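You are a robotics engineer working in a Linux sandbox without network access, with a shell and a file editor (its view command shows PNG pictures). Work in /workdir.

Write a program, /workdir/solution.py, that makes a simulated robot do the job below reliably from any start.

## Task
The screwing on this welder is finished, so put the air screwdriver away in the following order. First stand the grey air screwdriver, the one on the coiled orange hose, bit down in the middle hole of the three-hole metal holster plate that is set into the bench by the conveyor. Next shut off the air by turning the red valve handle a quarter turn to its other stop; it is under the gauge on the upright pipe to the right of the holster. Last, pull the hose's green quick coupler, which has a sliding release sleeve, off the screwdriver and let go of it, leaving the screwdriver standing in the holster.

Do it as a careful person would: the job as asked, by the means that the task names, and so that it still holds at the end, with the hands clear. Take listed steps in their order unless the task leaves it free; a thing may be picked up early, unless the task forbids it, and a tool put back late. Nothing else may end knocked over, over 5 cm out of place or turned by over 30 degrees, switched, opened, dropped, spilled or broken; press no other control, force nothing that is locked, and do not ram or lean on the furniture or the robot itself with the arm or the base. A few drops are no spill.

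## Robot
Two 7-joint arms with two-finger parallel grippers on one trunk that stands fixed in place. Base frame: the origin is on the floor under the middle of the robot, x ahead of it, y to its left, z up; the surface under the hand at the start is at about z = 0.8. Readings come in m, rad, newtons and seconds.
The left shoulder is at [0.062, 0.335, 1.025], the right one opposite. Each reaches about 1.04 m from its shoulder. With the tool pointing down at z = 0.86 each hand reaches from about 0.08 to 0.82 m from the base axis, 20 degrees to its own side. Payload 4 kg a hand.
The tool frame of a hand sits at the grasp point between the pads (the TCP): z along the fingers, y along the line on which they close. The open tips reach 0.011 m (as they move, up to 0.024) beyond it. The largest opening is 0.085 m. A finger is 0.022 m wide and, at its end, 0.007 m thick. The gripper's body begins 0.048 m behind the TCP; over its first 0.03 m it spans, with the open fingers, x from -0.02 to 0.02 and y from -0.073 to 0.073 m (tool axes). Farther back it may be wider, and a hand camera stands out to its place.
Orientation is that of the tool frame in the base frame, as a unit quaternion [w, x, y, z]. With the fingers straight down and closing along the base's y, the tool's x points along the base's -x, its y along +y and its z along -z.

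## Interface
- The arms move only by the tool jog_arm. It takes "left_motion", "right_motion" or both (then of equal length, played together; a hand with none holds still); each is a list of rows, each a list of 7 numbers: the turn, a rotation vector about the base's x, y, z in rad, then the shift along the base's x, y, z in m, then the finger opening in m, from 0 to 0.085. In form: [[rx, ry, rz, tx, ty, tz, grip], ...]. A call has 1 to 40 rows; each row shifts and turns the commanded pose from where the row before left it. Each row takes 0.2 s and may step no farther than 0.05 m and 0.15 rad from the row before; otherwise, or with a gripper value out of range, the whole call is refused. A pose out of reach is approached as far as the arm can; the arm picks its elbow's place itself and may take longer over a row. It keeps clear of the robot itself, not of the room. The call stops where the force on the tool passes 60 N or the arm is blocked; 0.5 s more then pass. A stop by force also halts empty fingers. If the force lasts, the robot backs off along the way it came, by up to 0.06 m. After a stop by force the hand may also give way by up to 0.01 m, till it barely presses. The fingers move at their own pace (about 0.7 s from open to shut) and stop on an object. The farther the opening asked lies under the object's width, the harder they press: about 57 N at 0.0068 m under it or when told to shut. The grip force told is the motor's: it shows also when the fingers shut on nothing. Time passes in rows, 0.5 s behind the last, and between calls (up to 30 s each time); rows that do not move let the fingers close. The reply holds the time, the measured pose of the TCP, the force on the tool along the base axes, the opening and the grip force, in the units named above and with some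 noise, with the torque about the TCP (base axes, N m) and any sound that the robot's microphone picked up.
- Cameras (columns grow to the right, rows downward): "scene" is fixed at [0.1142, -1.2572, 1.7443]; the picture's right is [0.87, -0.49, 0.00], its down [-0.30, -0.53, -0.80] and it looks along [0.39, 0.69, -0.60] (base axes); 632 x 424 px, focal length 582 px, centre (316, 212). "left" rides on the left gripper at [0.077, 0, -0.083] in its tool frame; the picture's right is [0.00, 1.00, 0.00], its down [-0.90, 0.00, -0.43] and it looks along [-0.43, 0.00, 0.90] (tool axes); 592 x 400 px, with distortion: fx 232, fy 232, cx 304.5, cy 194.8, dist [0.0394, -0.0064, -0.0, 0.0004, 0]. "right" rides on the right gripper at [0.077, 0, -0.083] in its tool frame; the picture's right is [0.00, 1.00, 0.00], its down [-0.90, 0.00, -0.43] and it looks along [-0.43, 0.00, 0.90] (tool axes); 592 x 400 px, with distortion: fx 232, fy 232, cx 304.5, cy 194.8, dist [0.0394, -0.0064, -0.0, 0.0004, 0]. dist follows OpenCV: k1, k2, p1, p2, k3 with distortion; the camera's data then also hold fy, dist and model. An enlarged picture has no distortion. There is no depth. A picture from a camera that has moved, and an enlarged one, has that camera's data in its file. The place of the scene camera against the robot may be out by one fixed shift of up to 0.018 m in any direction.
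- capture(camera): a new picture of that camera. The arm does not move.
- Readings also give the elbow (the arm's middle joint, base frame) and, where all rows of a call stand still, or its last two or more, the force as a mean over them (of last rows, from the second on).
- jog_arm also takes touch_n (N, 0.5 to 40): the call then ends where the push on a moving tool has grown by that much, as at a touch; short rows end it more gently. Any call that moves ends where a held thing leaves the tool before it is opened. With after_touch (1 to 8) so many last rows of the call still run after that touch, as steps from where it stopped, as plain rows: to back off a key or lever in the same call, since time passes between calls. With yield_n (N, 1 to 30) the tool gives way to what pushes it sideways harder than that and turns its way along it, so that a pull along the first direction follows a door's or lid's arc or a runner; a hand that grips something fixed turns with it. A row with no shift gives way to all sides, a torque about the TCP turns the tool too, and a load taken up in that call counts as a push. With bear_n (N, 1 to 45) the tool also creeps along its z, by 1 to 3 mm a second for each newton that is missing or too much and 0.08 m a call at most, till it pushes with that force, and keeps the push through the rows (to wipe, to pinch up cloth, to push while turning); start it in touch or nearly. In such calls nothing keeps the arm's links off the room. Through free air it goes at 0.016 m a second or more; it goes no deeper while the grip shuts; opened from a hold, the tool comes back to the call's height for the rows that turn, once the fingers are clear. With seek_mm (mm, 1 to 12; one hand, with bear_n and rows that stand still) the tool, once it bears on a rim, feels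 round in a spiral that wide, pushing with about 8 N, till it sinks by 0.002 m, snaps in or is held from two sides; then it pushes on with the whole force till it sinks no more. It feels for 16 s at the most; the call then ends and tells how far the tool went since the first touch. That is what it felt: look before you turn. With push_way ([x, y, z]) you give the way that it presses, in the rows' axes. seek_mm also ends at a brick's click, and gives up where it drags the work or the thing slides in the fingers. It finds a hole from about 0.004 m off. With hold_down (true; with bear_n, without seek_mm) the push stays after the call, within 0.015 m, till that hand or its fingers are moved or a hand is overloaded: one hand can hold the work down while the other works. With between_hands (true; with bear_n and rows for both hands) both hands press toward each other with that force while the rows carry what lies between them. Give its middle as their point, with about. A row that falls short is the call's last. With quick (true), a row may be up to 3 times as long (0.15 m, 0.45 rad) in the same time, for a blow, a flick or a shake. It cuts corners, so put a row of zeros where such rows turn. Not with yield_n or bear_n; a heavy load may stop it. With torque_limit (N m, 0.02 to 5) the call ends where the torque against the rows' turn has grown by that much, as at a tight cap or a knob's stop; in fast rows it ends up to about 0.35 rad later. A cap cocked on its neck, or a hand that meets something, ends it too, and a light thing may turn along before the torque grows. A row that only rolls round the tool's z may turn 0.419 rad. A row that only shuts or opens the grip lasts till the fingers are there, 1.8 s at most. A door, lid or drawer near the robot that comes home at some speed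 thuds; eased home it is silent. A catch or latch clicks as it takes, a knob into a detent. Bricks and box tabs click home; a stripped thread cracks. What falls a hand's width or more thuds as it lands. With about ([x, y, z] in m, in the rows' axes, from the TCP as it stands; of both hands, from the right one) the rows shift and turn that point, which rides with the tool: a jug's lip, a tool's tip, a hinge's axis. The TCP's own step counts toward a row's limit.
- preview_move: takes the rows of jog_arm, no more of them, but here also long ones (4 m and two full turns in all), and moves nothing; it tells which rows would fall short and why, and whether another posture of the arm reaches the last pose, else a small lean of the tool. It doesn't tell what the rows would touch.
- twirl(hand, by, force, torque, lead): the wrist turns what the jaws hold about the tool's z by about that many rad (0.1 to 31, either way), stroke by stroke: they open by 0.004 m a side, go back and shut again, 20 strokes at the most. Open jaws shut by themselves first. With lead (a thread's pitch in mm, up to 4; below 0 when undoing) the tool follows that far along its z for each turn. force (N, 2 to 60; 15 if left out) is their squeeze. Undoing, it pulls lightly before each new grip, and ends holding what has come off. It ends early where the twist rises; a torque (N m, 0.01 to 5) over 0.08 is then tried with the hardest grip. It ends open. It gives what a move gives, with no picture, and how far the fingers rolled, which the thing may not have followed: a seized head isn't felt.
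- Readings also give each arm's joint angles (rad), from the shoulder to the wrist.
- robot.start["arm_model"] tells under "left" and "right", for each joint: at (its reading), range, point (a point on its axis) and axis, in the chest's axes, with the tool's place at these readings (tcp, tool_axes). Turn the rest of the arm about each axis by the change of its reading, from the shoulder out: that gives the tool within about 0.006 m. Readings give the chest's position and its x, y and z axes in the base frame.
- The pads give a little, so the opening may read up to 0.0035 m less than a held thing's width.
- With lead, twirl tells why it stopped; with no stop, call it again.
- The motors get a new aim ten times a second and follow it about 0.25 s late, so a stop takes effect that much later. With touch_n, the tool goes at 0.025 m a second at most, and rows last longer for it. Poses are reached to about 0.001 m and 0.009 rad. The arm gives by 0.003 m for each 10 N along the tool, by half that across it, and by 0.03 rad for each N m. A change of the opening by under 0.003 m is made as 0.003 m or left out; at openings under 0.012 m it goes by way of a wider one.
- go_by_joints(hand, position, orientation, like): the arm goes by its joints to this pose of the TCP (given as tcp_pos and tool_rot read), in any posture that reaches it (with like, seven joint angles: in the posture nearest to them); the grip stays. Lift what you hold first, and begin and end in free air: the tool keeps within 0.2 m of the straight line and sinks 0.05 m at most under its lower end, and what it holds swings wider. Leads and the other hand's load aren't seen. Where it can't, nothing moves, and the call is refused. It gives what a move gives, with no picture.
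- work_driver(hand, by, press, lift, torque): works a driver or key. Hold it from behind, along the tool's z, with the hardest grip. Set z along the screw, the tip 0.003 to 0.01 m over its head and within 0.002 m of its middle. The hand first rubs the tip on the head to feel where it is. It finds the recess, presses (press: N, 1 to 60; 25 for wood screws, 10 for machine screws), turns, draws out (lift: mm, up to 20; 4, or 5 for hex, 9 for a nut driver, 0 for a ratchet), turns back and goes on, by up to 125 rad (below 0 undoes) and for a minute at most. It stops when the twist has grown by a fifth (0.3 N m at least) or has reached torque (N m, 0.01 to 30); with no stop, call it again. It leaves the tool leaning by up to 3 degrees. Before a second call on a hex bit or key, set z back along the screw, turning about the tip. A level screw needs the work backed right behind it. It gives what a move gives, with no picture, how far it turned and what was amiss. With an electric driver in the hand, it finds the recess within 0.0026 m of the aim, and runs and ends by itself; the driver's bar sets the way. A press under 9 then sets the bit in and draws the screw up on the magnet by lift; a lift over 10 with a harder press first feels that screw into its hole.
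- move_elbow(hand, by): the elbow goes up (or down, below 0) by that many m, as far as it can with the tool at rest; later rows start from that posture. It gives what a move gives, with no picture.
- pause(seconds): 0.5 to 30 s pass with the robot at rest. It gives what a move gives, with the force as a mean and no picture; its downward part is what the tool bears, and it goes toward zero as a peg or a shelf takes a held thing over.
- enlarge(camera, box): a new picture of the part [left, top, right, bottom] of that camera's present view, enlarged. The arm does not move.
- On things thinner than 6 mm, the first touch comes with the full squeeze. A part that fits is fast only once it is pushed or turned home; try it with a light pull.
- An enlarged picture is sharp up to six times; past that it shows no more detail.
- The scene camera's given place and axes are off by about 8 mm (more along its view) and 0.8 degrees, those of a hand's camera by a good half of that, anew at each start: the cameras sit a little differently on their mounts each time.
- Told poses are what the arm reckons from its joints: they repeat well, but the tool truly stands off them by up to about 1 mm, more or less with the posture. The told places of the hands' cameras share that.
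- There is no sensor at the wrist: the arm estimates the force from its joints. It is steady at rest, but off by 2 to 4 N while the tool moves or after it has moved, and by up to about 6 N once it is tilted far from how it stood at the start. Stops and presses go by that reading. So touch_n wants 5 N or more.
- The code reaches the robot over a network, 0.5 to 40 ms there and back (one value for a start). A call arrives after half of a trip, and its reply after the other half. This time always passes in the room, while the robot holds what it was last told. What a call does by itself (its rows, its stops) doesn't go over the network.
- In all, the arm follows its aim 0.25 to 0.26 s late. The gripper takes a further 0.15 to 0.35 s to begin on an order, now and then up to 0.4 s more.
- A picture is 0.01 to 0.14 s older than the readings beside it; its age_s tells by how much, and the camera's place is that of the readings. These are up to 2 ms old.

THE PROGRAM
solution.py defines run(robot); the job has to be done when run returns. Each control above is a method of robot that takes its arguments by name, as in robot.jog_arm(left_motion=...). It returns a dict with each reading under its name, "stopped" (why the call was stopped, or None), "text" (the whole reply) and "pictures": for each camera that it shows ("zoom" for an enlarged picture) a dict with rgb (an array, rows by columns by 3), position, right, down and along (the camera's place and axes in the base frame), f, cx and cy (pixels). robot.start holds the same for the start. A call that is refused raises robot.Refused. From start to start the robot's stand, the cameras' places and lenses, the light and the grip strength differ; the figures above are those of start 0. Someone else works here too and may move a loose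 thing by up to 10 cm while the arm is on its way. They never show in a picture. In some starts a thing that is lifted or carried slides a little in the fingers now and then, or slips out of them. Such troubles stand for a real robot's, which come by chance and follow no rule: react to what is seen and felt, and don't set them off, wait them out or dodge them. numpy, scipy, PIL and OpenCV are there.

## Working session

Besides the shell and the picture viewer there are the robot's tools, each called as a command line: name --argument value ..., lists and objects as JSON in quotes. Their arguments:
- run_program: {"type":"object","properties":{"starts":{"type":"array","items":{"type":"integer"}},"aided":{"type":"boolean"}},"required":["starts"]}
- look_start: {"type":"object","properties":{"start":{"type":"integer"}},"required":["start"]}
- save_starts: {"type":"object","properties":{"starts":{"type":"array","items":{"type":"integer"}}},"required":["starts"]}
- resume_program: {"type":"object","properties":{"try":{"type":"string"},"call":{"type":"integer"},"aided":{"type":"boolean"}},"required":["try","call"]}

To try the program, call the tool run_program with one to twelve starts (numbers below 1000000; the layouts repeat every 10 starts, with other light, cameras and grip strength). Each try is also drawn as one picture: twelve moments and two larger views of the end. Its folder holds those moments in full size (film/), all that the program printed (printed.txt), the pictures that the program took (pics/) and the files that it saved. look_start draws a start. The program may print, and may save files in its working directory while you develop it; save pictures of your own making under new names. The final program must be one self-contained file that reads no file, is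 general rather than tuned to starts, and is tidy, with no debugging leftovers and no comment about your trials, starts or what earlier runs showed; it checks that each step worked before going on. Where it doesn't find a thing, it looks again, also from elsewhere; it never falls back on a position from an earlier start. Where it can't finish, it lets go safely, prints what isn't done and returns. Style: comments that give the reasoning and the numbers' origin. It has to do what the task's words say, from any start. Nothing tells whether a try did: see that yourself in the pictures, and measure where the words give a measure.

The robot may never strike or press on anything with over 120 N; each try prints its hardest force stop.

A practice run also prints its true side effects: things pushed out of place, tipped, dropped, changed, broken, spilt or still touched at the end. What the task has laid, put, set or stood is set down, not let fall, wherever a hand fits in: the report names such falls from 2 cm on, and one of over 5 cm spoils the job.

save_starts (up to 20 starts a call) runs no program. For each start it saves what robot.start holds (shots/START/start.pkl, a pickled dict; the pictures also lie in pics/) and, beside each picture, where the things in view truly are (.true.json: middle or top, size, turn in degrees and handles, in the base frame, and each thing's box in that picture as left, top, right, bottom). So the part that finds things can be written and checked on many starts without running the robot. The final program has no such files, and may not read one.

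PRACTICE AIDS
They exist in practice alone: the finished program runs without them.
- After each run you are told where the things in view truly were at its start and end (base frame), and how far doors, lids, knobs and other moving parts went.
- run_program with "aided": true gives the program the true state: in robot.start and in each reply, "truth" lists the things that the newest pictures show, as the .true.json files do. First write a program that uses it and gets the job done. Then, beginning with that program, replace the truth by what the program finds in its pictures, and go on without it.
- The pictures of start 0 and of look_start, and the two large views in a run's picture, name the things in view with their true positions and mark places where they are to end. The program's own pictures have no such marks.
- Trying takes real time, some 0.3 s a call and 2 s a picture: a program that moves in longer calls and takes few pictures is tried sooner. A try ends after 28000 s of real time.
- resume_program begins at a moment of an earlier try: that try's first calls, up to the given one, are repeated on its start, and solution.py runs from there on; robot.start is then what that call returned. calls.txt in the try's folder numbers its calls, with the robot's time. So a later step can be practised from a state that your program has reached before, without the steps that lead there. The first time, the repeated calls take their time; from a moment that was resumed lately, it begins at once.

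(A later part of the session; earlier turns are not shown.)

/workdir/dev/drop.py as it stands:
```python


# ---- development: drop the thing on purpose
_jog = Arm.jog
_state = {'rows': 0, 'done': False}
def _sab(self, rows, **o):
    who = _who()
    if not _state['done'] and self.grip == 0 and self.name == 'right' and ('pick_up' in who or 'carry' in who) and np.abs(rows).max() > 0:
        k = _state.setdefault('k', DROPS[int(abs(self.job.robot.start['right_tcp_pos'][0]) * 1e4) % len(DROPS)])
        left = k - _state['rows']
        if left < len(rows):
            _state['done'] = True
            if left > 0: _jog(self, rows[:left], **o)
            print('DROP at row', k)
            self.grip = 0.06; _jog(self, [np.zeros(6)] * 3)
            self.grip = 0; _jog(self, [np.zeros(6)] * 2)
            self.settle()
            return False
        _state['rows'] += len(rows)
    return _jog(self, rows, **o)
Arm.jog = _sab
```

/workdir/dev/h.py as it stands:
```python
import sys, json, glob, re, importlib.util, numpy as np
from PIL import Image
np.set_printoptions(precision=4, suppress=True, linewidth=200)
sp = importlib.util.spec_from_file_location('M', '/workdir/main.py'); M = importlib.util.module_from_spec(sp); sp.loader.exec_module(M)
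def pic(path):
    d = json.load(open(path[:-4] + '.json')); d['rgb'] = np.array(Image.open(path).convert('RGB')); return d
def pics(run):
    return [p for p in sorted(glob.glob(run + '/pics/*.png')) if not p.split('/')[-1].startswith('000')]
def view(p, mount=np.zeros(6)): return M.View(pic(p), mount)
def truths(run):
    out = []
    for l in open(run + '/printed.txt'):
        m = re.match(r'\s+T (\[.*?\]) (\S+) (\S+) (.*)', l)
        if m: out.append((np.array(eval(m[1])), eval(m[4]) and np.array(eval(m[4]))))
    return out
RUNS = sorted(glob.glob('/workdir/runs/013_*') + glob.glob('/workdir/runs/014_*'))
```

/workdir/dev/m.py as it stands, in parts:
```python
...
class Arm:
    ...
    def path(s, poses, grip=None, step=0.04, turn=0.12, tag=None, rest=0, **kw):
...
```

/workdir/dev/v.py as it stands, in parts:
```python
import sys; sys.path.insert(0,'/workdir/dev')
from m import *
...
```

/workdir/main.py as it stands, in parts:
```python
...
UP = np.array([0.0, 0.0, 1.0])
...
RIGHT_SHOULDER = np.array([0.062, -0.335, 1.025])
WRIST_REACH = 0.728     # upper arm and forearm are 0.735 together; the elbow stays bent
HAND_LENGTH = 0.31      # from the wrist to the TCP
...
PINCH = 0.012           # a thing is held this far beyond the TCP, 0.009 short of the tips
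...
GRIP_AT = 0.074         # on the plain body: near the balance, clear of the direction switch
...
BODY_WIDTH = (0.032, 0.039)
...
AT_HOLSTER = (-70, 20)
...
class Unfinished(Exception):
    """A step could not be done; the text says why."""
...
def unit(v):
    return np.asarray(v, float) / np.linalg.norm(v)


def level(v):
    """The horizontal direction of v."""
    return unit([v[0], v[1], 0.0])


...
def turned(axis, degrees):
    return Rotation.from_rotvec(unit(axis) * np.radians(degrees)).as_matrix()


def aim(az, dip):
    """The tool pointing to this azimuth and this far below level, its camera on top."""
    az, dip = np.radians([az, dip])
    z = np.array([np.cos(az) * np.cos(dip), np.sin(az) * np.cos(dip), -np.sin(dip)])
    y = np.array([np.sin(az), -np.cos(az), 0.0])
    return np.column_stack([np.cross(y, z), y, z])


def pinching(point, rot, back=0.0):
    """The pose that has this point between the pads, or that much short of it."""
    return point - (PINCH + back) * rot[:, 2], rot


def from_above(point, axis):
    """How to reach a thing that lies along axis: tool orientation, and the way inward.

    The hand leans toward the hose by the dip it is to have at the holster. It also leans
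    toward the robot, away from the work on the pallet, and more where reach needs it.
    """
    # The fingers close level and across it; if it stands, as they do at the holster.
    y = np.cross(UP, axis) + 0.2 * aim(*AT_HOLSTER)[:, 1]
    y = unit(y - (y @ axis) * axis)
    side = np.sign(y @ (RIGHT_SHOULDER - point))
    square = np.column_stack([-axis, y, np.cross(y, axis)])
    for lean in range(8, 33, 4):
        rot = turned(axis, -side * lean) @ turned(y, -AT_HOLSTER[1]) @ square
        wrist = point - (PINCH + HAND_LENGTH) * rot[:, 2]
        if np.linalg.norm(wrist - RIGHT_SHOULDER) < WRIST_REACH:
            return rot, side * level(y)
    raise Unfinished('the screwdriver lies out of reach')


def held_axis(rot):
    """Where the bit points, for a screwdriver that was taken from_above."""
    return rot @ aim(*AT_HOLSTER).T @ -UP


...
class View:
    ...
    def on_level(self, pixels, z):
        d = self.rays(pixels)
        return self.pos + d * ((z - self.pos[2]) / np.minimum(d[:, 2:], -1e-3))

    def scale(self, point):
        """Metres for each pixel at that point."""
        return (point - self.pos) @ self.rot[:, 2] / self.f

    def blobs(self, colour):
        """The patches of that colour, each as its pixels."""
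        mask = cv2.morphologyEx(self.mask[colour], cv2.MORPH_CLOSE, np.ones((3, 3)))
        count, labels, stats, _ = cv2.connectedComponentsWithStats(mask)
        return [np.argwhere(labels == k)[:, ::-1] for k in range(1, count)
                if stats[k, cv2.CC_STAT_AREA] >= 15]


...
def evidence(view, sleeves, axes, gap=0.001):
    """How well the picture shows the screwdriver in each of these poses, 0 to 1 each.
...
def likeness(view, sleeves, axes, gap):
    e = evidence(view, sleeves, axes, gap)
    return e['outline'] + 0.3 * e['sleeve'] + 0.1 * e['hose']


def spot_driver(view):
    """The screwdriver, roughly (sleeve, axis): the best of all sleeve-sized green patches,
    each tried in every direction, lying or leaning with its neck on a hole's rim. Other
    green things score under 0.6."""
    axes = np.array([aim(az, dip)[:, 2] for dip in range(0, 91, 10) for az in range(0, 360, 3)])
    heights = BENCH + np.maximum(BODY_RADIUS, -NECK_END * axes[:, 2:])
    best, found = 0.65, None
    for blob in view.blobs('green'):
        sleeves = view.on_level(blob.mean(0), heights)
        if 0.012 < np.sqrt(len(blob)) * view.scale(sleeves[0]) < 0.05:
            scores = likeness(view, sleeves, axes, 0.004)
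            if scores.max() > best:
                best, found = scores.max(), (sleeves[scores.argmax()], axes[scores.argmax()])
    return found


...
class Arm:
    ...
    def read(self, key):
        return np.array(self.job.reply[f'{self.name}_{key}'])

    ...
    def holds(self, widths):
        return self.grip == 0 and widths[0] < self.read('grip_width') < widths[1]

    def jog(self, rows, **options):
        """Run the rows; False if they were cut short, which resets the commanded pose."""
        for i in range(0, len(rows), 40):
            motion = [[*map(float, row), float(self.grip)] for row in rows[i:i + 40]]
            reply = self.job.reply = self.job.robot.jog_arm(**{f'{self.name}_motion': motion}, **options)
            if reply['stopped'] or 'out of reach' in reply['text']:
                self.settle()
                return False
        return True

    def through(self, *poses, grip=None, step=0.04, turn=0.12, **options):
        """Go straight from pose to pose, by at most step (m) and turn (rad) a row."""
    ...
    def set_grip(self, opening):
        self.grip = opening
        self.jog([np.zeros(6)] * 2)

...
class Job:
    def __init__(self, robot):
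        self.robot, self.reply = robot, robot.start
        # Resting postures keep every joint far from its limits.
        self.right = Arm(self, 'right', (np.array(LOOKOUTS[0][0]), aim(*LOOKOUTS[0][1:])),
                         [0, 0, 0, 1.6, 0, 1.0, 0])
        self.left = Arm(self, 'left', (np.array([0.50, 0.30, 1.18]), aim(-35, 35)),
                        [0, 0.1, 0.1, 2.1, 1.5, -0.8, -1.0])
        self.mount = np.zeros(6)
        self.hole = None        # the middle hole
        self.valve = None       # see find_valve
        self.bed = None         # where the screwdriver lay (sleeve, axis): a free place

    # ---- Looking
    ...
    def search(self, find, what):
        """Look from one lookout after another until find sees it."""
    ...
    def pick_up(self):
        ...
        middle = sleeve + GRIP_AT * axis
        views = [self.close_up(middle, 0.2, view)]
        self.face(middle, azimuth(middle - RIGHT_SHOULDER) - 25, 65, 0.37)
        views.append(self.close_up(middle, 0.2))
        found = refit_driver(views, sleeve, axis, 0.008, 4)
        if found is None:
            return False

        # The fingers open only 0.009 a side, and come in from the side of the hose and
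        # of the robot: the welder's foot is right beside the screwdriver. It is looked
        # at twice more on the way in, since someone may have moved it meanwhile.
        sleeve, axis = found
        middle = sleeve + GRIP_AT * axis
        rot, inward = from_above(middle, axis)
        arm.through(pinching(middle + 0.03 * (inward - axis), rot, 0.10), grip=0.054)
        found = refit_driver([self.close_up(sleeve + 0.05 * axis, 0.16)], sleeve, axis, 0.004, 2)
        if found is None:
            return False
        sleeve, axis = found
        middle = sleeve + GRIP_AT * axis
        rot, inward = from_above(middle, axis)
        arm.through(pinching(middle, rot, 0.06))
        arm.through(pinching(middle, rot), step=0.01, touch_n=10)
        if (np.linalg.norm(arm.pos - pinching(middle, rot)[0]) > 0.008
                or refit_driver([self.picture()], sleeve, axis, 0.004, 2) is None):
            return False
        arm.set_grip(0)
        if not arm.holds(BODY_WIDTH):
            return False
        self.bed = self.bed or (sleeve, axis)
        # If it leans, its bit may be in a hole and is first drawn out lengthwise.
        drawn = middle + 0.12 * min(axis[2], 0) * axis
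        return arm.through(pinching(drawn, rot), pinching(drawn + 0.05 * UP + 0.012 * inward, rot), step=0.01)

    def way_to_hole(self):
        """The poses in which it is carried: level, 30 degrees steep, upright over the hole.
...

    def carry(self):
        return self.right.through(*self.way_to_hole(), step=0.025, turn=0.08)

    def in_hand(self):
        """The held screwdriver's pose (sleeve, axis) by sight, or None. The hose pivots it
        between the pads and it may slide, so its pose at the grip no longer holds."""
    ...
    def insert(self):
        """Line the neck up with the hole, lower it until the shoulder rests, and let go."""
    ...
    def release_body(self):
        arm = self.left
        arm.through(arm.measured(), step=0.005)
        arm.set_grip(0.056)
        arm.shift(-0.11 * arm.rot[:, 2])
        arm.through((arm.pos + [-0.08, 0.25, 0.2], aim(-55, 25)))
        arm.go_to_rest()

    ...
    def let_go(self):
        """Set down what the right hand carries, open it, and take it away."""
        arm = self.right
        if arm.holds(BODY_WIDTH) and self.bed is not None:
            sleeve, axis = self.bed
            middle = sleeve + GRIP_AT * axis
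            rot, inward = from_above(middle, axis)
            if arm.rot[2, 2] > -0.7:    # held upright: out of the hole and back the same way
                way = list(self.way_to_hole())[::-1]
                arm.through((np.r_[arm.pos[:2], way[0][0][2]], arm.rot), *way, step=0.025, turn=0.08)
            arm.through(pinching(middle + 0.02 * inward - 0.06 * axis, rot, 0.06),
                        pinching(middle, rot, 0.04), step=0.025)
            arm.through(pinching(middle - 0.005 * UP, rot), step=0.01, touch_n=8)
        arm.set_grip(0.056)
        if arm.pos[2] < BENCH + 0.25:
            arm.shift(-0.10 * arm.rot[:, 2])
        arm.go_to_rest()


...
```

run_program --starts '[3,10,17,8]' --aided true

```text
start 3: the program ran to its end; ended at 122 s after 62 calls; force stops 0; side effects: none; picture: runs/018_start3/film.png
truly, at the start (base frame, m): air screwdriver middle [0.74, -0.181, 0.819], turned 23.0 degrees; driver holster top [0.62, -0.495, 0.755], turned -90.0 degrees; red air valve middle [0.586, -0.703, 0.94], turned to 90.0 degrees (shut 0.0, open 90.0); green quick coupler middle [0.787, -0.28, 0.818], turned 23.0 degrees; first spare panel lamp wire connector middle [0.26, -0.588, 1.009], turned -117.0 degrees; first spare panel arc force wire connector middle [0.277, -0.635, 1.054], turned -136.0 degrees; first spare panel lamp twisted wires middle [0.257, -0.622, 1.002]; first spare panel arc force twisted wires middle [0.265, -0.65, 1.018]; current twisted wires middle [0.82, -0.128, 1.015]; current knob middle [0.787, -0.146, 0.96], turned to 0.0 degrees (shut -135.0, open 135.0); lamp wire connector middle [0.845, -0.048, 1.009], turned -113.0 degrees; first spare panel current twisted wires middle [0.231,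 -0.666, 1.015]; lamp twisted wires middle [0.843, -0.082, 1.002]; current wire connector middle [0.819, -0.164, 1.022], turned -105.0 degrees; first spare panel meter twisted wires middle [0.29, -0.71, 1.044]; arc force wire connector middle [0.865, -0.094, 1.054], turned -132.0 degrees
truly, at the end (base frame, m): air screwdriver middle [0.621, -0.493, 0.835], turned 84.0 degrees; driver holster top [0.62, -0.495, 0.755], turned -90.0 degrees; red air valve middle [0.586, -0.703, 0.94], turned to 90.0 degrees (shut 0.0, open 90.0); green quick coupler middle [0.625, -0.494, 0.944], turned 84.0 degrees; brass nut middle [0.54, 0.33, 0.807], turned -80.0 degrees; hex bolt middle [0.545, 0.345, 0.808], turned -109.0 degrees; hex bolt middle [0.56, 0.325, 0.808], turned -74.0 degrees; red bolt tray middle [0.569, 0.338, 0.811], turned -91.0 degrees; hex bolt middle [0.58, 0.346, 0.808], turned 155.0 degrees; brass nut middle [0.569, 0.353, 0.807], turned 172.0 degrees; hex bolt middle [0.595, 0.335, 0.808], turned 149.0 degrees; coupler sleeve middle [0.625, -0.494, 0.926], slid to -0.0 (shut 0.0, open 0.004); spade terminal middle [0.608, 0.262, 0.803], turned 134.0 degrees; bare chassis fan rotor middle [0.434, -0.626, 0.923], turned to -0.0 degrees (shut 0.0, open 360.0); driver direction switch middle [0.628, -0.467, 0.891], turned to 0.0 degrees (shut 0.0, open 90.0); sleeved lead connector middle [0.612, 0.189, 0.803], turned 162.0 degrees
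truly, parts that move: red air valve turns from 0 (shut) to 90 (open) degrees: 90 at the start, 90 to 90 on the way, 90 at the end; current knob turns from -135 (shut) to 135 (open) degrees: 0 at the start, 0 to 0 on the way, 0 at the end; bare chassis fan rotor turns from 0 (shut) to 360 (open) degrees: -0 at the start, -0 to -0 on the way, -0 at the end; fan rotor turns from 0 (shut) to 360 (open) degrees: -0 at the start, -0 to -0 on the way, -0 at the end; bare chassis breaker toggle turns from -25 (shut) to 25 (open) degrees: -25 at the start, -25 to -25 on the way, -25 at the end; right pallet stop turns from 0 (shut) to 175 (open) degrees: -0 at the start, -0 to -0 on the way, -0 at the end; driver direction switch turns from 0 (shut) to 90 (open) degrees: 0 at the start, 0 to 0 on the way, 0 at the end; coupler sleeve slides from 0 (shut) to 4 (open) mm: -0 at the start, -0 to -0 on the way, -0 at the end

start 10: the program ran to its end; ended at 117 s after 62 calls; force stops 0; side effects: housing tray was pushed out of place; housing was pushed out of place; housing was pushed out of place; housing was pushed out of place; picture: runs/018_start10/film.png
truly, at the start (base frame, m): air screwdriver middle [0.74, -0.181, 0.819], turned 23.0 degrees; driver holster top [0.62, -0.495, 0.755], turned -90.0 degrees; red air valve middle [0.586, -0.703, 0.94], turned to 90.0 degrees (shut 0.0, open 90.0); green quick coupler middle [0.788, -0.28, 0.818], turned 23.0 degrees; first spare panel lamp wire connector middle [0.26, -0.588, 1.009], turned -117.0 degrees; first spare panel arc force wire connector middle [0.278, -0.635, 1.054], turned -136.0 degrees; first spare panel lamp twisted wires middle [0.257, -0.622, 1.002]; first spare panel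 arc force twisted wires middle [0.265, -0.649, 1.018]; first spare panel current twisted wires middle [0.231, -0.666, 1.015]; first spare panel meter twisted wires middle [0.29, -0.71, 1.044]; bare chassis fan rotor middle [0.434, -0.626, 0.923], turned to -0.0 degrees (shut 0.0, open 360.0); first spare panel current wire connector middle [0.227, -0.702, 1.022], turned -109.0 degrees; first spare panel arc force knob middle [0.264, -0.682, 0.96], turned to 0.0 degrees (shut -135.0, open 135.0); first spare panel current knob middle [0.197, -0.682, 0.96], turned to 0.0 degrees (shut -135.0, open 135.0); hex bolt middle [0.545, 0.345, 0.808], turned -109.0 degrees; brass nut middle [0.54, 0.33, 0.807], turned -80.0 degrees
truly, at the end (base frame, m): air screwdriver middle [0.62, -0.493, 0.835], turned 74.0 degrees; driver holster top [0.62, -0.495, 0.755], turned -90.0 degrees; red air valve middle [0.586, -0.703, 0.94], turned to 90.0 degrees (shut 0.0, open 90.0); green quick coupler middle [0.624, -0.494, 0.944], turned 74.0 degrees; first spare panel lamp wire connector middle [0.26, -0.588, 1.009], turned -117.0 degrees; first spare panel arc force wire connector middle [0.278, -0.635, 1.054], turned -136.0 degrees; brass nut middle [0.54, 0.33, 0.807], turned -80.0 degrees; hex bolt middle [0.545, 0.345, 0.808], turned -109.0 degrees; hex bolt middle [0.56, 0.325, 0.808], turned -74.0 degrees; red bolt tray middle [0.569, 0.338, 0.811], turned -91.0 degrees; hex bolt middle [0.58, 0.346, 0.808], turned 155.0 degrees; brass nut middle [0.569, 0.353, 0.807], turned 172.0 degrees; first spare panel lamp twisted wires middle [0.257, -0.622, 1.002]; hex bolt middle [0.595, 0.335, 0.808], turned 149.0 degrees; coupler sleeve middle [0.624, -0.494, 0.926], slid to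 -0.0 (shut 0.0, open 0.004); first spare panel arc force twisted wires middle [0.265, -0.649, 1.018]
truly, parts that move: red air valve turns from 0 (shut) to 90 (open) degrees: 90 at the start, 90 to 90 on the way, 90 at the end; bare chassis fan rotor turns from 0 (shut) to 360 (open) degrees: -0 at the start, -0 to -0 on the way, -0 at the end; first spare panel arc force knob turns from -135 (shut) to 135 (open) degrees: 0 at the start, 0 to 0 on the way, 0 at the end; first spare panel current knob turns from -135 (shut) to 135 (open) degrees: 0 at the start, 0 to 0 on the way, 0 at the end; bare chassis breaker toggle turns from -25 (shut) to 25 (open) degrees: -25 at the start, -25 to -25 on the way, -25 at the end; right pallet stop turns from 0 (shut) to 175 (open) degrees: -0 at the start, -0 to -0 on the way, -0 at the end; coupler sleeve slides from 0 (shut) to 4 (open) mm: -0 at the start, -0 to -0 on the way, -0 at the end; driver direction switch turns from 0 (shut) to 90 (open) degrees: 0 at the start, 0 to 0 on the way, 0 at the end

start 17: the program ran to its end; ended at 84 s after 46 calls; force stops 0; side effects: housing was pushed out of place; driver was dropped, not set down; picture: runs/018_start17/film.png
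truly, at the start (base frame, m): air screwdriver middle [0.74, -0.081, 0.819], turned 23.0 degrees; driver holster top [0.62, -0.395, 0.755], turned -90.0 degrees; red air valve middle [0.586, -0.603, 0.94], turned to 90.0 degrees (shut 0.0, open 90.0); green quick coupler middle [0.788, -0.18, 0.818], turned 23.0 degrees; first spare panel arc force wire connector middle [0.278, -0.535, 1.054], turned -136.0 degrees; first spare panel lamp wire connector middle [0.26, -0.488, 1.009], turned -117.0 degrees; first spare panel arc force twisted wires middle [0.265, -0.549, 1.018]; first spare panel lamp twisted wires middle [0.257, -0.522, 1.002]; first spare panel meter twisted wires middle [0.29, -0.61, 1.044]; first spare panel current twisted wires middle [0.231, -0.566, 1.015]; first spare panel current wire connector middle [0.227, -0.602, 1.022], turned -109.0 degrees; first spare panel arc force knob middle [0.264, -0.582, 0.96], turned to 0.0 degrees (shut -135.0, open 135.0); first spare panel meter wire connector middle [0.367, -0.687, 1.06], turned 164.0 degrees; first spare panel current knob middle [0.197, -0.582, 0.96], turned to 0.0 degrees (shut -135.0, open 135.0); bare chassis fan rotor middle [0.434, -0.526, 0.923], turned to -0.0 degrees (shut 0.0, open 360.0); front panel middle [0.23, -0.562, 0.905], turned -90.0 degrees
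truly, at the end (base frame, m): air screwdriver middle [0.688, -0.397, 0.819], turned 76.0 degrees; driver holster top [0.62, -0.395, 0.755], turned -90.0 degrees; red air valve middle [0.586, -0.603, 0.94], turned to 90.0 degrees (shut 0.0, open 90.0); green quick coupler middle [0.796, -0.414, 0.816], turned 76.0 degrees; first spare panel arc force wire connector middle [0.278, -0.535, 1.054], turned -136.0 degrees; first spare panel lamp wire connector middle [0.26, -0.488, 1.009], turned -117.0 degrees; first spare panel lamp twisted wires middle [0.257, -0.522, 1.002]; first spare panel arc force twisted wires middle [0.265, -0.549, 1.018]; first spare panel meter twisted wires middle [0.29, -0.61, 1.044]; bare chassis fan rotor middle [0.434, -0.526, 0.923], turned to -0.0 degrees (shut 0.0, open 360.0); first spare panel current twisted wires middle [0.231, -0.566, 1.015]; gauge needle middle [0.588, -0.644, 1.079], turned to 162.0 degrees (shut 0.0, open 163.0); first spare panel current wire connector middle [0.227, -0.602, 1.022], turned -109.0 degrees; first spare panel meter wire connector middle [0.367, -0.687, 1.06], turned 164.0 degrees; first spare panel arc force knob middle [0.264, -0.582, 0.96], turned to 0.0 degrees (shut -135.0, open 135.0); sleeved lead connector middle [0.612, 0.29, 0.803], turned 162.0 degrees
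truly, parts that move: red air valve turns from 0 (shut) to 90 (open) degrees: 90 at the start, 90 to 90 on the way, 90 at the end; first spare panel arc force knob turns from -135 (shut) to 135 (open) degrees: 0 at the start, 0 to 0 on the way, 0 at the end; first spare panel current knob turns from -135 (shut) to 135 (open) degrees: 0 at the start, 0 to 0 on the way, 0 at the end; bare chassis fan rotor turns from 0 (shut) to 360 (open) degrees: -0 at the start, -0 to -0 on the way, -0 at the end; gauge needle turns from 0 (shut) to 163 (open) degrees: 162 at the start, 162 to 162 on the way, 162 at the end; bare chassis breaker toggle turns from -25 (shut) to 25 (open) degrees: -25 at the start, -25 to -25 on the way, -25 at the end; right pallet stop turns from 0 (shut) to 175 (open) degrees: -0 at the start, -0 to -0 on the way, -0 at the end; driver direction switch turns from 0 (shut) to 90 (open) degrees: 0 at the start, 0 to 0.7 on the way, 0.6 at the end

start 8: the program ran to its end; ended at 85 s after 46 calls; force stops 0; side effects: none; picture: runs/018_start8/film.png
truly, at the start (base frame, m): air screwdriver middle [0.74, -0.131, 0.819], turned 23.0 degrees; driver holster top [0.62, -0.445, 0.755], turned -90.0 degrees; red air valve middle [0.586, -0.653, 0.94], turned to 90.0 degrees (shut 0.0, open 90.0); green quick coupler middle [0.787, -0.23, 0.818], turned 23.0 degrees; first spare panel arc force wire connector middle [0.277, -0.585, 1.054], turned -136.0 degrees; first spare panel lamp wire connector middle [0.26, -0.538, 1.009], turned -117.0 degrees; first spare panel lamp twisted wires middle [0.257, -0.572, 1.002]; first spare panel arc force twisted wires middle [0.265, -0.6, 1.018]; first spare panel meter twisted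 wires middle [0.29, -0.66, 1.044]; first spare panel current twisted wires middle [0.231, -0.616, 1.015]; first spare panel current wire connector middle [0.227, -0.652, 1.022], turned -109.0 degrees; bare chassis fan rotor middle [0.434, -0.576, 0.923], turned to -0.0 degrees (shut 0.0, open 360.0); brass nut middle [0.54, 0.38, 0.807], turned -80.0 degrees; hex bolt middle [0.545, 0.395, 0.808], turned -109.0 degrees; first spare panel meter wire connector middle [0.367, -0.737, 1.06], turned 164.0 degrees; hex bolt middle [0.56, 0.375, 0.808], turned -74.0 degrees
truly, at the end (base frame, m): air screwdriver middle [0.675, -0.531, 0.819], turned 89.0 degrees; driver holster top [0.62, -0.445, 0.755], turned -90.0 degrees; red air valve middle [0.586, -0.653, 0.94], turned to 90.0 degrees (shut 0.0, open 90.0); green quick coupler middle [0.784, -0.525, 0.817], turned 89.0 degrees; first spare panel arc force wire connector middle [0.277, -0.585, 1.054], turned -136.0 degrees; first spare panel lamp wire connector middle [0.26, -0.538, 1.009], turned -117.0 degrees; first spare panel lamp twisted wires middle [0.257, -0.572, 1.002]; first spare panel arc force twisted wires middle [0.265, -0.6, 1.018]; bare chassis fan rotor middle [0.434, -0.576, 0.923], turned to -0.0 degrees (shut 0.0, open 360.0); first spare panel meter twisted wires middle [0.29, -0.66, 1.044]; brass nut middle [0.54, 0.38, 0.807], turned -80.0 degrees; hex bolt middle [0.56, 0.375, 0.808], turned -74.0 degrees; hex bolt middle [0.545, 0.395, 0.808], turned -109.0 degrees; red bolt tray middle [0.569, 0.388, 0.811], turned -91.0 degrees; hex bolt middle [0.58, 0.396, 0.808], turned 155.0 degrees; hex bolt middle [0.595, 0.385, 0.808], turned 149.0 degrees
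truly, parts that move: red air valve turns from 0 (shut) to 90 (open) degrees: 90 at the start, 90 to 90 on the way, 90 at the end; bare chassis fan rotor turns from 0 (shut) to 360 (open) degrees: -0 at the start, -0 to -0 on the way, -0 at the end; gauge needle turns from 0 (shut) to 163 (open) degrees: 162 at the start, 162 to 162 on the way, 162 at the end; bare chassis breaker toggle turns from -25 (shut) to 25 (open) degrees: -25 at the start, -25 to -25 on the way, -25 at the end; right pallet stop turns from 0 (shut) to 175 (open) degrees: -0 at the start, -0 to -0 on the way, -0 at the end; coupler sleeve slides from 0 (shut) to 4 (open) mm: -0 at the start, -0 to -0 on the way, -0 at the end; driver direction switch turns from 0 (shut) to 90 (open) degrees: 0 at the start, 0 to 0.2 on the way, 0.2 at the end; current knob turns from -135 (shut) to 135 (open) degrees: 0 at the start, 0 to 0 on the way, 0 at the end
```

```bash
cd /workdir; python - <<'EOF'
s = open('main.py').read()
def swap(a, b, new):
    global s
    i = s.index(a); j = s.index(b, i)
    s = s[:i] + new + s[j:]
swap("def from_above(point, axis):", "def held_axis(", '''def reaches(point, rot):
    wrist = point - (PINCH + HAND_LENGTH) * rot[:, 2]
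    return np.linalg.norm(wrist - RIGHT_SHOULDER) < WRIST_REACH


def from_above(point, axis, slant=AT_HOLSTER[1]):
    """How to take a thing that rests along axis: tool orientation, and the way inward.

    The hand slants toward the hose, as a rule by the dip it is to have at the holster.
    It also leans toward the robot, away from the welder, and more where reach needs it.
    """
    # The fingers close level and across it; if it stands, as they do at the holster.
    y = np.cross(UP, axis) + 0.2 * aim(*AT_HOLSTER)[:, 1]
    y = unit(y - (y @ axis) * axis)
    side = np.sign(y @ (RIGHT_SHOULDER - point))
    slanted = turned(y, -slant) @ np.column_stack([-axis, y, np.cross(y, axis)])
    choices = [turned(axis, -side * lean) @ slanted for lean in range(8, 29, 4)]
    return next((rot for rot in choices if reaches(point, rot)), choices[-1]), side * level(y)


''')
s = s.replace('''"""Where the bit points, for a screwdriver that was taken from_above."""''', '''"""Where the bit points, for a screwdriver that was taken with the usual slant."""''')
swap("        # The fingers open only 0.009 a side", "        arm.through(pinching(middle + 0.03 * (inward - axis)", '''        self.bed = self.bed or found
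        sleeve, axis = found
        middle = sleeve + GRIP_AT * axis
        # If its hose end points away from the robot, only an unslanted hand may reach it.
        slants = [s for s in (AT_HOLSTER[1], 0) if reaches(middle, from_above(middle, axis, s)[0])]
        if not slants:
            raise Unfinished('the screwdriver lies out of reach')
        self.slant = slants[0]

        # The fingers open only 0.009 a side, and come in from the side of the hose and
        # of the robot: the welder's foot is right beside the screwdriver. It is looked
        # at twice more on the way in, since someone may have moved it meanwhile.
        rot, inward = from_above(middle, axis, self.slant)
''')
s = s.replace('''        rot, inward = from_above(middle, axis)
        arm.through(pinching(middle, rot, 0.06))''', '''        rot, inward = from_above(middle, axis, self.slant)
        arm.through(pinching(middle, rot, 0.06))''')
s = s.replace('''            return False

        self.bed = self.bed or found''', '''            return False
        self.bed = self.bed or found''')
s = s.replace("        self.bed = self.bed or (sleeve, axis)\n", "")
s = s.replace('''    def carry(self):
        return self.right.through(*self.way_to_hole(), step=0.025, turn=0.08)
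''', '''    def carry(self):
        """An unslanted hand would meet the bench at the holster, so that grip only serves
        to put the screwdriver back where it can be taken properly."""
        return self.slant > 0 and self.right.through(*self.way_to_hole(), step=0.025, turn=0.08)
''')
s = s.replace('''        self.bed = None         # where the screwdriver lay (sleeve, axis): a free place
''', '''        self.bed = None         # where the screwdriver first lay (sleeve, axis): a free place
        self.slant = None       # of the hand on the screwdriver; see from_above
''')
swap("        if arm.holds(BODY_WIDTH) and self.bed is not None:", "        arm.set_grip(0.056)\n        if arm.pos[2]", '''        if arm.holds(BODY_WIDTH) and self.hole is not None:
            if arm.rot[2, 2] > -0.7:    # held upright: out of the hole and back the same way
                way = list(self.way_to_hole())[::-1]
                arm.through((np.r_[arm.pos[:2], way[0][0][2]], arm.rot), *way, step=0.025, turn=0.08)
            sleeve, axis = self.bed
            middle = sleeve + (GRIP_AT - 0.04) * axis       # further from the welder than it lay
            rot, inward = from_above(middle, axis, self.slant)
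            arm.through(pinching(middle + 0.04 * inward - 0.04 * axis + 0.06 * UP, rot),
                        pinching(middle, rot, 0.04), step=0.025, turn=0.08)
            arm.through(pinching(middle - 0.005 * UP, rot), step=0.01, touch_n=8)
''')
s = s.replace("if arm.holds(BODY_WIDTH) and self.hole is not None:", "if arm.holds(BODY_WIDTH):")
open('main.py', 'w').write(s)
EOF
cat main.py dev/hook.py > solution.py; cat >> solution.py <<'EOF'
Job.shut_valve = Job.uncouple = lambda s: None
EOF
grep -n "Stopped" runs/018_start{17,8}/printed.txt; (cat main.py dev/hook.py; echo "DROPS=[4,12,17,22,26,31,36,39]"; cat dev/drop.py; echo "Job.shut_valve = Job.uncouple = lambda s: None") > solution.py
```

```text
runs/018_start17/printed.txt:45:Stopped: the screwdriver lies out of reach. Not done: standing the screwdriver in the holster; shutting off the air; pulling off the coupler.
runs/018_start8/printed.txt:45:Stopped: the screwdriver lies out of reach. Not done: standing the screwdriver in the holster; shutting off the air; pulling off the coupler.
```

run_program --starts '[17,8]' --aided true

```text
start 17: the program ran to its end; ended at 177 s after 101 calls; force stops 0; side effects: none; picture: runs/019_start17/film.png
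truly, at the start (base frame, m): air screwdriver middle [0.74, -0.081, 0.819], turned 23.0 degrees; driver holster top [0.62, -0.395, 0.755], turned -90.0 degrees; red air valve middle [0.586, -0.603, 0.94], turned to 90.0 degrees (shut 0.0, open 90.0); green quick coupler middle [0.788, -0.18, 0.818], turned 23.0 degrees; first spare panel arc force wire connector middle [0.278, -0.535, 1.054], turned -136.0 degrees; first spare panel lamp wire connector middle [0.26, -0.488, 1.009], turned -117.0 degrees; first spare panel arc force twisted wires middle [0.265, -0.549, 1.018]; first spare panel lamp twisted wires middle [0.257, -0.522, 1.002]; first spare panel meter twisted wires middle [0.29, -0.61, 1.044]; first spare panel current twisted wires middle [0.231, -0.566, 1.015]; first spare panel current wire connector middle [0.227, -0.602, 1.022], turned -109.0 degrees; first spare panel arc force knob middle [0.264, -0.582, 0.96], turned to 0.0 degrees (shut -135.0, open 135.0); first spare panel meter wire connector middle [0.367, -0.687, 1.06], turned 164.0 degrees; first spare panel current knob middle [0.197, -0.582, 0.96], turned to 0.0 degrees (shut -135.0, open 135.0); bare chassis fan rotor middle [0.434, -0.526, 0.923], turned to -0.0 degrees (shut 0.0, open 360.0); front panel middle [0.23, -0.562, 0.905], turned -90.0 degrees
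truly, at the end (base frame, m): air screwdriver middle [0.834, -0.358, 0.211], turned 118.0 degrees; driver holster top [0.62, -0.395, 0.755], turned -90.0 degrees; red air valve middle [0.586, -0.603, 0.94], turned to 90.0 degrees (shut 0.0, open 90.0); green quick coupler middle [0.841, -0.398, 0.313], turned 118.0 degrees; first spare panel arc force wire connector middle [0.278, -0.535, 1.054], turned -136.0 degrees; first spare panel lamp wire connector middle [0.26, -0.488, 1.009], turned -117.0 degrees; first spare panel lamp twisted wires middle [0.257, -0.522, 1.002]; first spare panel arc force twisted wires middle [0.265, -0.549, 1.018]; first spare panel meter twisted wires middle [0.29, -0.61, 1.044]; bare chassis fan rotor middle [0.434, -0.526, 0.923], turned to -0.0 degrees (shut 0.0, open 360.0); first spare panel current twisted wires middle [0.231, -0.566, 1.015]; gauge needle middle [0.588, -0.644, 1.079], turned to 162.0 degrees (shut 0.0, open 163.0); first spare panel current wire connector middle [0.227, -0.602, 1.022], turned -109.0 degrees; first spare panel meter wire connector middle [0.367, -0.687, 1.06], turned 164.0 degrees; first spare panel arc force knob middle [0.264, -0.582, 0.96], turned to 0.0 degrees (shut -135.0, open 135.0); sleeved lead connector middle [0.612, 0.29, 0.803], turned 162.0 degrees
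truly, parts that move: red air valve turns from 0 (shut) to 90 (open) degrees: 90 at the start, 90 to 90 on the way, 90 at the end; first spare panel arc force knob turns from -135 (shut) to 135 (open) degrees: 0 at the start, 0 to 0 on the way, 0 at the end; first spare panel current knob turns from -135 (shut) to 135 (open) degrees: 0 at the start, 0 to 0 on the way, 0 at the end; bare chassis fan rotor turns from 0 (shut) to 360 (open) degrees: -0 at the start, -0 to -0 on the way, -0 at the end; gauge needle turns from 0 (shut) to 163 (open) degrees: 162 at the start, 162 to 162 on the way, 162 at the end; bare chassis breaker toggle turns from -25 (shut) to 25 (open) degrees: -25 at the start, -25 to -25 on the way, -25 at the end; right pallet stop turns from 0 (shut) to 175 (open) degrees: -0 at the start, -0 to -0 on the way, -0 at the end; driver direction switch turns from 0 (shut) to 90 (open) degrees: 0 at the start, 0 to 2 on the way, 2 at the end

start 8: the program ran to its end; ended at 119 s after 65 calls; force stops 0; side effects: none; picture: runs/019_start8/film.png
truly, at the start (base frame, m): air screwdriver middle [0.74, -0.131, 0.819], turned 23.0 degrees; driver holster top [0.62, -0.445, 0.755], turned -90.0 degrees; red air valve middle [0.586, -0.653, 0.94], turned to 90.0 degrees (shut 0.0, open 90.0); green quick coupler middle [0.787, -0.23, 0.818], turned 23.0 degrees; first spare panel arc force wire connector middle [0.277, -0.585, 1.054], turned -136.0 degrees; first spare panel lamp wire connector middle [0.26, -0.538, 1.009], turned -117.0 degrees; first spare panel lamp twisted wires middle [0.257, -0.572, 1.002]; first spare panel arc force twisted wires middle [0.265, -0.6, 1.018]; first spare panel meter twisted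 wires middle [0.29, -0.66, 1.044]; first spare panel current twisted wires middle [0.231, -0.616, 1.015]; first spare panel current wire connector middle [0.227, -0.652, 1.022], turned -109.0 degrees; bare chassis fan rotor middle [0.434, -0.576, 0.923], turned to -0.0 degrees (shut 0.0, open 360.0); brass nut middle [0.54, 0.38, 0.807], turned -80.0 degrees; hex bolt middle [0.545, 0.395, 0.808], turned -109.0 degrees; first spare panel meter wire connector middle [0.367, -0.737, 1.06], turned 164.0 degrees; hex bolt middle [0.56, 0.375, 0.808], turned -74.0 degrees
truly, at the end (base frame, m): air screwdriver middle [0.62, -0.443, 0.835], turned 69.0 degrees; driver holster top [0.62, -0.445, 0.755], turned -90.0 degrees; red air valve middle [0.586, -0.653, 0.94], turned to 90.0 degrees (shut 0.0, open 90.0); green quick coupler middle [0.624, -0.445, 0.944], turned 69.0 degrees; first spare panel arc force wire connector middle [0.277, -0.585, 1.054], turned -136.0 degrees; first spare panel lamp wire connector middle [0.26, -0.538, 1.009], turned -117.0 degrees; first spare panel lamp twisted wires middle [0.257, -0.572, 1.002]; first spare panel arc force twisted wires middle [0.265, -0.6, 1.018]; coupler sleeve middle [0.624, -0.444, 0.926], slid to -0.0 (shut 0.0, open 0.004); bare chassis fan rotor middle [0.434, -0.576, 0.923], turned to -0.0 degrees (shut 0.0, open 360.0); first spare panel meter twisted wires middle [0.29, -0.66, 1.044]; brass nut middle [0.54, 0.38, 0.807], turned -80.0 degrees; hex bolt middle [0.56, 0.375, 0.808], turned -74.0 degrees; hex bolt middle [0.545, 0.395, 0.808], turned -109.0 degrees; red bolt tray middle [0.569, 0.388, 0.811], turned -91.0 degrees; hex bolt middle [0.58, 0.396, 0.808], turned 155.0 degrees
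truly, parts that move: red air valve turns from 0 (shut) to 90 (open) degrees: 90 at the start, 90 to 90 on the way, 90 at the end; bare chassis fan rotor turns from 0 (shut) to 360 (open) degrees: -0 at the start, -0 to -0 on the way, -0 at the end; bare chassis breaker toggle turns from -25 (shut) to 25 (open) degrees: -25 at the start, -25 to -25 on the way, -25 at the end; right pallet stop turns from 0 (shut) to 175 (open) degrees: -0 at the start, -0 to -0 on the way, -0 at the end; coupler sleeve slides from 0 (shut) to 4 (open) mm: -0 at the start, -0 to -0 on the way, -0 at the end; driver direction switch turns from 0 (shut) to 90 (open) degrees: 0 at the start, 0 to 0.7 on the way, 0.3 at the end; current knob turns from -135 (shut) to 135 (open) degrees: 0 at the start, 0 to 0 on the way, 0 at the end; arc force knob turns from -135 (shut) to 135 (open) degrees: 0 at the start, 0 to 0 on the way, 0 at the end
```

```bash
cd /workdir; for s in 17 8; do echo == $s; sed -E "s/holster_driver\///; s/\/_sab//; s/'//g; s/ +/ /g; s/array//g; s/\|j.*\|e [^[]*//" runs/019_start$s/printed.txt | sed -n '/DROP/,/Done: standing/p' | grep -vE "go_to_rest|search|face" | cut -c1-140 | uniq | head -$((s==17?42:14)); done
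```

```text
== 17
DROP at row 26
32 carry r 0.6490 -0.3767 0.9783 |F 2 0 2 |w 0.0600 [heard: thud]
33 carry r 0.6490 -0.3767 0.9782 |F 2 0 2 |w 0.0000 
34 let_go/set_grip r 0.6490 -0.3767 0.9782 |F 2 0 2 |w 0.0568 
35 let_go r 0.6410 -0.3319 1.0677 |F 1 -0 3 |w 0.0568 
 T [0.834, -0.358, 0.211] 118.0 22 None
 > spot_driver None
 T [0.834, -0.358, 0.211] 118.0 22 None
 > spot_driver None
 T [0.834, -0.358, 0.211] 118.0 22 None
 > spot_driver None
 T [0.834, -0.358, 0.211] 118.0 22 None
 > spot_driver None
 T [0.834, -0.358, 0.211] 118.0 22 None
 > spot_driver (([-0.0279, -0.9613, 0.881 ]), ([ 0.4717, 0.7263, -0.5 ]))
 T [0.834, -0.358, 0.211] 118.0 22 None
 > fit_driver (([-0.0358, -0.979 , 0.8678]), ([ 35.4, 38.9, -22.7]), [{o: 0.31, b: 0.32, s: 0.78, h: 0.37}, {o: 0.26, b: 0.42, s: 0.95, h: 0
52 let_go/set_grip r 0.0825 -0.7782 1.0883 |F 2 0 1 |w 0.0564 
 T [0.834, -0.358, 0.211] 118.0 22 None
 > spot_driver None
 T [0.834, -0.358, 0.211] 118.0 22 None
 > spot_driver None
 T [0.834, -0.358, 0.211] 118.0 22 None
 > spot_driver None
 T [0.834, -0.358, 0.211] 118.0 22 None
 > spot_driver None
 T [0.834, -0.358, 0.211] 118.0 22 None
 > spot_driver (([ 0.0037, -0.9281, 0.9041]), ([ 0. , 0.766 , -0.6428]))
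 T [0.834, -0.358, 0.211] 118.0 22 None
 > fit_driver (([ 0.0146, -0.9206, 0.9046]), ([ -7.8, 42.7, -37.4]), [{o: 0.29, b: 0.12, s: 0.48, h: 0.0}, {o: 0.25, b: 0.13, s: 0.34, h: 0.
69 let_go/set_grip r 0.0811 -0.7446 1.1020 |F 1 1 -0 |w 0.0564 
 T [0.834, -0.358, 0.211] 118.0 22 None
 > spot_driver None
 T [0.834, -0.358, 0.211] 118.0 22 None
 > spot_driver None
 T [0.834, -0.358, 0.211] 118.0 22 None
 > spot_driver None
 T [0.834, -0.358, 0.211] 118.0 22 None
 > spot_driver None
 T [0.834, -0.358, 0.211] 118.0 22 None
 > spot_driver (([ 0.0268, -0.8961, 0.9241]), ([-0.1664, 0.6209, -0.766 ]))
 T [0.834, -0.358, 0.211] 118.0 22 None
== 8
DROP at row 31
32 carry r 0.6364 -0.4258 1.0044 |F -0 -2 -0 |w 0.0601 [heard: thud]
33 carry r 0.6364 -0.4258 1.0044 |F -1 -2 -0 |w 0.0000 
34 let_go/set_grip r 0.6364 -0.4258 1.0044 |F -1 -2 -0 |w 0.0561 
35 let_go r 0.6166 -0.3539 1.0705 |F -0 -3 -1 |w 0.0561 
 T [0.755, -0.383, 0.803] 21.0 93 None
 > spot_driver (([ 0.8068, -0.4471, 0.818 ]), ([-0.6293, 0.7771, -0. ]))
 T [0.755, -0.383, 0.803] 21.0 93 None
 > fit_driver (([ 0.8166, -0.448 , 0.7999]), ([-36.7, 43.9, 3.2]), [{o: 0.59, b: 0.54, s: 0.93, h: 0.99}, {o: 0.59, b: 0.59, s: 0.95, h: 0.9
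44 pick_up r 0.7429 -0.4827 0.9064 |F 0 -2 -0 |w 0.0539 [right hand out of reach, approached as far as the arm can: row 9 (row 9: joint 4 at
 T [0.755, -0.383, 0.803] 21.0 93 [0.816, -0.45, 0.797]
 > fit_driver (([ 0.8173, -0.4511, 0.8001]), ([-36.3, 44.2, 2.6]), [{o: 0.54, b: 0.52, s: 0.96, h: 0.0}])
47 pick_up r 0.7623 -0.4351 0.8619 |F 0 -2 -0 |w 0.0539 
48 pick_up r 0.7694 -0.4015 0.8168 |F -3 -2 3 |w 0.0543 
```

```bash
cd /workdir; cat > /tmp/c.py <<'EOF'
import sys; sys.path.insert(0, '/workdir/dev')
from h import *
axes = np.array([M.aim(az, dip)[:, 2] for dip in range(0, 91, 10) for az in range(0, 360, 3)])
heights = M.BENCH + np.maximum(M.BODY_RADIUS, -M.NECK_END * axes[:, 2:])
good, bad = [], []
for run in sorted(glob.glob('/workdir/runs/01[4-9]_*')):
    txt = open(run + '/printed.txt').read().replace('array', '')
    c = eval(re.search(r'> calibrate (.*)', txt)[1]); mount = np.r_[np.array(c[0]) / 1000, np.radians(c[1])]
    L = [l for l in txt.split('\n') if re.match(r'\s+(T |> spot)', l)]
    P = pics(run); R = [p for p in P if 'right' in p]; T = truths(run); k = -1; n = 0
    for l in L:
        if ' T ' in l: k += 1; continue
        n += 1
        if n > 8: break
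        v = view(R[k], mount)
        for blob in v.blobs('green'):
            sl = v.on_level(blob.mean(0), heights)
            if 0.012 < np.sqrt(len(blob)) * v.scale(sl[0]) < 0.05:
                sc = M.likeness(v, sl, axes, 0.004); i = sc.argmax()
                e = {k_[0]: round(float(x[0]), 2) for k_, x in M.evidence(v, sl[i][None], axes[i][None], 0.004).items()}
                ok = np.linalg.norm(sl[i] + 0.091 * axes[i] - T[k][0]) < 0.05
                (good if ok else bad).append((round(float(sc[i]), 2), e, run[-11:], sl[i].round(2)))
good.sort(key=lambda x: x[0]); bad.sort(key=lambda x: -x[0])
print(len(good), len(bad))
for g in good[:5] + good[-1:]: print('good', g)
for g in bad[:8]: print('bad', g)
EOF
python /tmp/c.py
```

```text
56 330
good (0.6, {'o': 0.58, 'b': 0.58, 's': 0.07, 'h': 0.0}, '/015_start1', array([ 0.7 , -0.25,  0.88]))
good (0.64, {'o': 0.66, 'b': 0.71, 's': -0.05, 'h': 0.0}, '/016_start8', array([ 0.64, -0.42,  0.94]))
good (0.65, {'o': 0.66, 'b': 0.72, 's': -0.01, 'h': 0.0}, '/016_start8', array([ 0.65, -0.42,  0.94]))
good (0.65, {'o': 0.66, 'b': 0.71, 's': -0.01, 'h': 0.0}, '/016_start8', array([ 0.65, -0.42,  0.94]))
good (0.65, {'o': 0.66, 'b': 0.67, 's': -0.05, 'h': 0.0}, '/016_start8', array([ 0.64, -0.42,  0.94]))
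good (0.96, {'o': 0.67, 'b': 0.59, 's': 0.69, 'h': 0.86}, '/015_start8', array([ 0.7 , -0.45,  0.82]))
bad (0.66, {'o': 0.61, 'b': 0.58, 's': 0.14, 'h': 0.0}, '/015_start8', array([ 0.64, -0.4 ,  0.88]))
bad (0.66, {'o': 0.4, 'b': 0.33, 's': 0.61, 'h': 0.83}, '019_start17', array([-0.03, -0.96,  0.88]))
bad (0.64, {'o': 0.43, 'b': 0.24, 's': 0.48, 'h': 0.64}, '016_start17', array([ 0.03, -0.9 ,  0.92]))
bad (0.62, {'o': 0.57, 'b': 0.53, 's': 0.16, 'h': 0.0}, '/018_start8', array([ 0.71, -0.54,  0.82]))
bad (0.61, {'o': 0.44, 'b': 0.39, 's': 0.56, 'h': 0.0}, '/015_start8', array([ 0.85, -0.35,  0.94]))
bad (0.61, {'o': 0.44, 'b': 0.39, 's': 0.56, 'h': 0.0}, '/018_start8', array([ 0.85, -0.35,  0.94]))
bad (0.61, {'o': 0.46, 'b': 0.42, 's': 0.53, 'h': 0.0}, '019_start17', array([ 0.03, -0.77,  0.88]))
bad (0.6, {'o': 0.52, 'b': 0.44, 's': 0.25, 'h': 0.0}, '014_start11', array([ 0.77, -0.1 ,  0.82]))
```

```bash
cd /workdir; sed -i 's/^for g in good\[:5\].*/print(sorted(g[0] for g in good if g[1]["s"] > 0.4)[:8])/; /^for g in bad/d' /tmp/c.py; python /tmp/c.py; python - <<'EOF'
s = open('/workdir/main.py').read()
s = s.replace('''each tried in every direction, lying or leaning with its neck on a hole's rim. Other
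    green things score under 0.6."""''', '''each tried in every direction, lying or leaning with its neck on a hole's rim. The
    sleeve scores about 0.9, circuit boards and other green things up to 0.66."""''')
s = s.replace("best, found = 0.65, None", "best, found = 0.72, None")
open('/workdir/main.py', 'w').write(s)
EOF
(cat main.py dev/hook.py; cat <<'EOF'
# force the unslanted grip once, then refuse one insertion, to exercise let_go
_pick, _insert = Job.pick_up, Job.in_hand
_n = {'p': 0, 'i': 0}
def _p(self):
    global reaches
    _n['p'] += 1; r = reaches
    if _n['p'] == 1: reaches = lambda p, rot: r(p, rot) and rot[1, 2] < 0.2
    try: return _pick(self)
    finally: reaches = r
def _i(self):
    _n['i'] += 1
    return None if _n['i'] == 1 else _insert(self)
Job.pick_up, Job.in_hand = _p, _i
EOF
) > solution.py
```

```text
56 330
[0.77, 0.81, 0.81, 0.82, 0.82, 0.82, 0.82, 0.83]
```

run_program --starts '[19]' --aided true

```text
start 19: the program ran to its end; ended at 271 s after 137 calls; force stops 0; side effects: none; picture: runs/020_start19/film.png
truly, at the start (base frame, m): air screwdriver middle [0.74, -0.081, 0.819], turned 23.0 degrees; driver holster top [0.62, -0.395, 0.755], turned -90.0 degrees; red air valve middle [0.586, -0.603, 0.94], turned to 90.0 degrees (shut 0.0, open 90.0); green quick coupler middle [0.787, -0.18, 0.818], turned 23.0 degrees; first spare panel arc force wire connector middle [0.277, -0.535, 1.054], turned -136.0 degrees; first spare panel lamp wire connector middle [0.26, -0.488, 1.009], turned -117.0 degrees; first spare panel arc force twisted wires middle [0.265, -0.55, 1.018]; first spare panel lamp twisted wires middle [0.257, -0.522, 1.002]; first spare panel meter twisted wires middle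 [0.29, -0.61, 1.044]; first spare panel current twisted wires middle [0.231, -0.566, 1.015]; first spare panel current wire connector middle [0.227, -0.602, 1.022], turned -109.0 degrees; first spare panel meter wire connector middle [0.367, -0.687, 1.06], turned 164.0 degrees; bare chassis fan rotor middle [0.434, -0.526, 0.923], turned to -0.0 degrees (shut 0.0, open 360.0); front panel middle [0.23, -0.562, 0.905], turned -90.0 degrees; bare chassis breaker toggle middle [0.435, -0.501, 0.838], turned to -25.0 degrees (shut -25.0, open 25.0); bare chassis middle [0.428, -0.66, 0.91], turned -90.0 degrees
truly, at the end (base frame, m): air screwdriver middle [0.621, -0.396, 0.835], turned 94.0 degrees; driver holster top [0.62, -0.395, 0.755], turned -90.0 degrees; red air valve middle [0.586, -0.65, 0.987], turned to -0.0 degrees (shut 0.0, open 90.0); green quick coupler middle [0.768, -0.13, 0.813], turned -19.0 degrees; first spare panel arc force wire connector middle [0.277, -0.535, 1.054], turned -136.0 degrees; first spare panel lamp wire connector middle [0.26, -0.488, 1.009], turned -117.0 degrees; first spare panel lamp twisted wires middle [0.257, -0.522, 1.002]; first spare panel arc force twisted wires middle [0.265, -0.55, 1.018]; first spare panel meter twisted wires middle [0.29, -0.61, 1.044]; bare chassis fan rotor middle [0.434, -0.526, 0.923], turned to -0.0 degrees (shut 0.0, open 360.0); first spare panel current twisted wires middle [0.231, -0.566, 1.015]; gauge needle middle [0.587, -0.654, 1.092], turned to -0.0 degrees (shut 0.0, open 163.0); driver direction switch middle [0.624, -0.369, 0.89], turned to 0.0 degrees (shut 0.0, open 90.0); sleeved lead connector middle [0.612, 0.289, 0.803], turned 163.0 degrees; hex bolt middle [0.56, 0.425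, 0.808], turned -74.0 degrees; spade terminal middle [0.607, 0.363, 0.803], turned 135.0 degrees
truly, parts that move: red air valve turns from 0 (shut) to 90 (open) degrees: 90 at the start, -0 to 90 on the way, -0 at the end; bare chassis fan rotor turns from 0 (shut) to 360 (open) degrees: -0 at the start, -0 to -0 on the way, -0 at the end; bare chassis breaker toggle turns from -25 (shut) to 25 (open) degrees: -25 at the start, -25 to -25 on the way, -25 at the end; gauge needle turns from 0 (shut) to 163 (open) degrees: 162 at the start, -0 to 162 on the way, -0 at the end; right pallet stop turns from 0 (shut) to 175 (open) degrees: -0 at the start, -0 to -0 on the way, -0 at the end; coupler sleeve slides from 0 (shut) to 4 (open) mm: -0 at the start, -0 to 4 on the way, -0 at the end; driver direction switch turns from 0 (shut) to 90 (open) degrees: 0 at the start, 0 to 0 on the way, 0 at the end; current knob turns from -135 (shut) to 135 (open) degrees: 0 at the start, 0 to 0 on the way, 0 at the end
```

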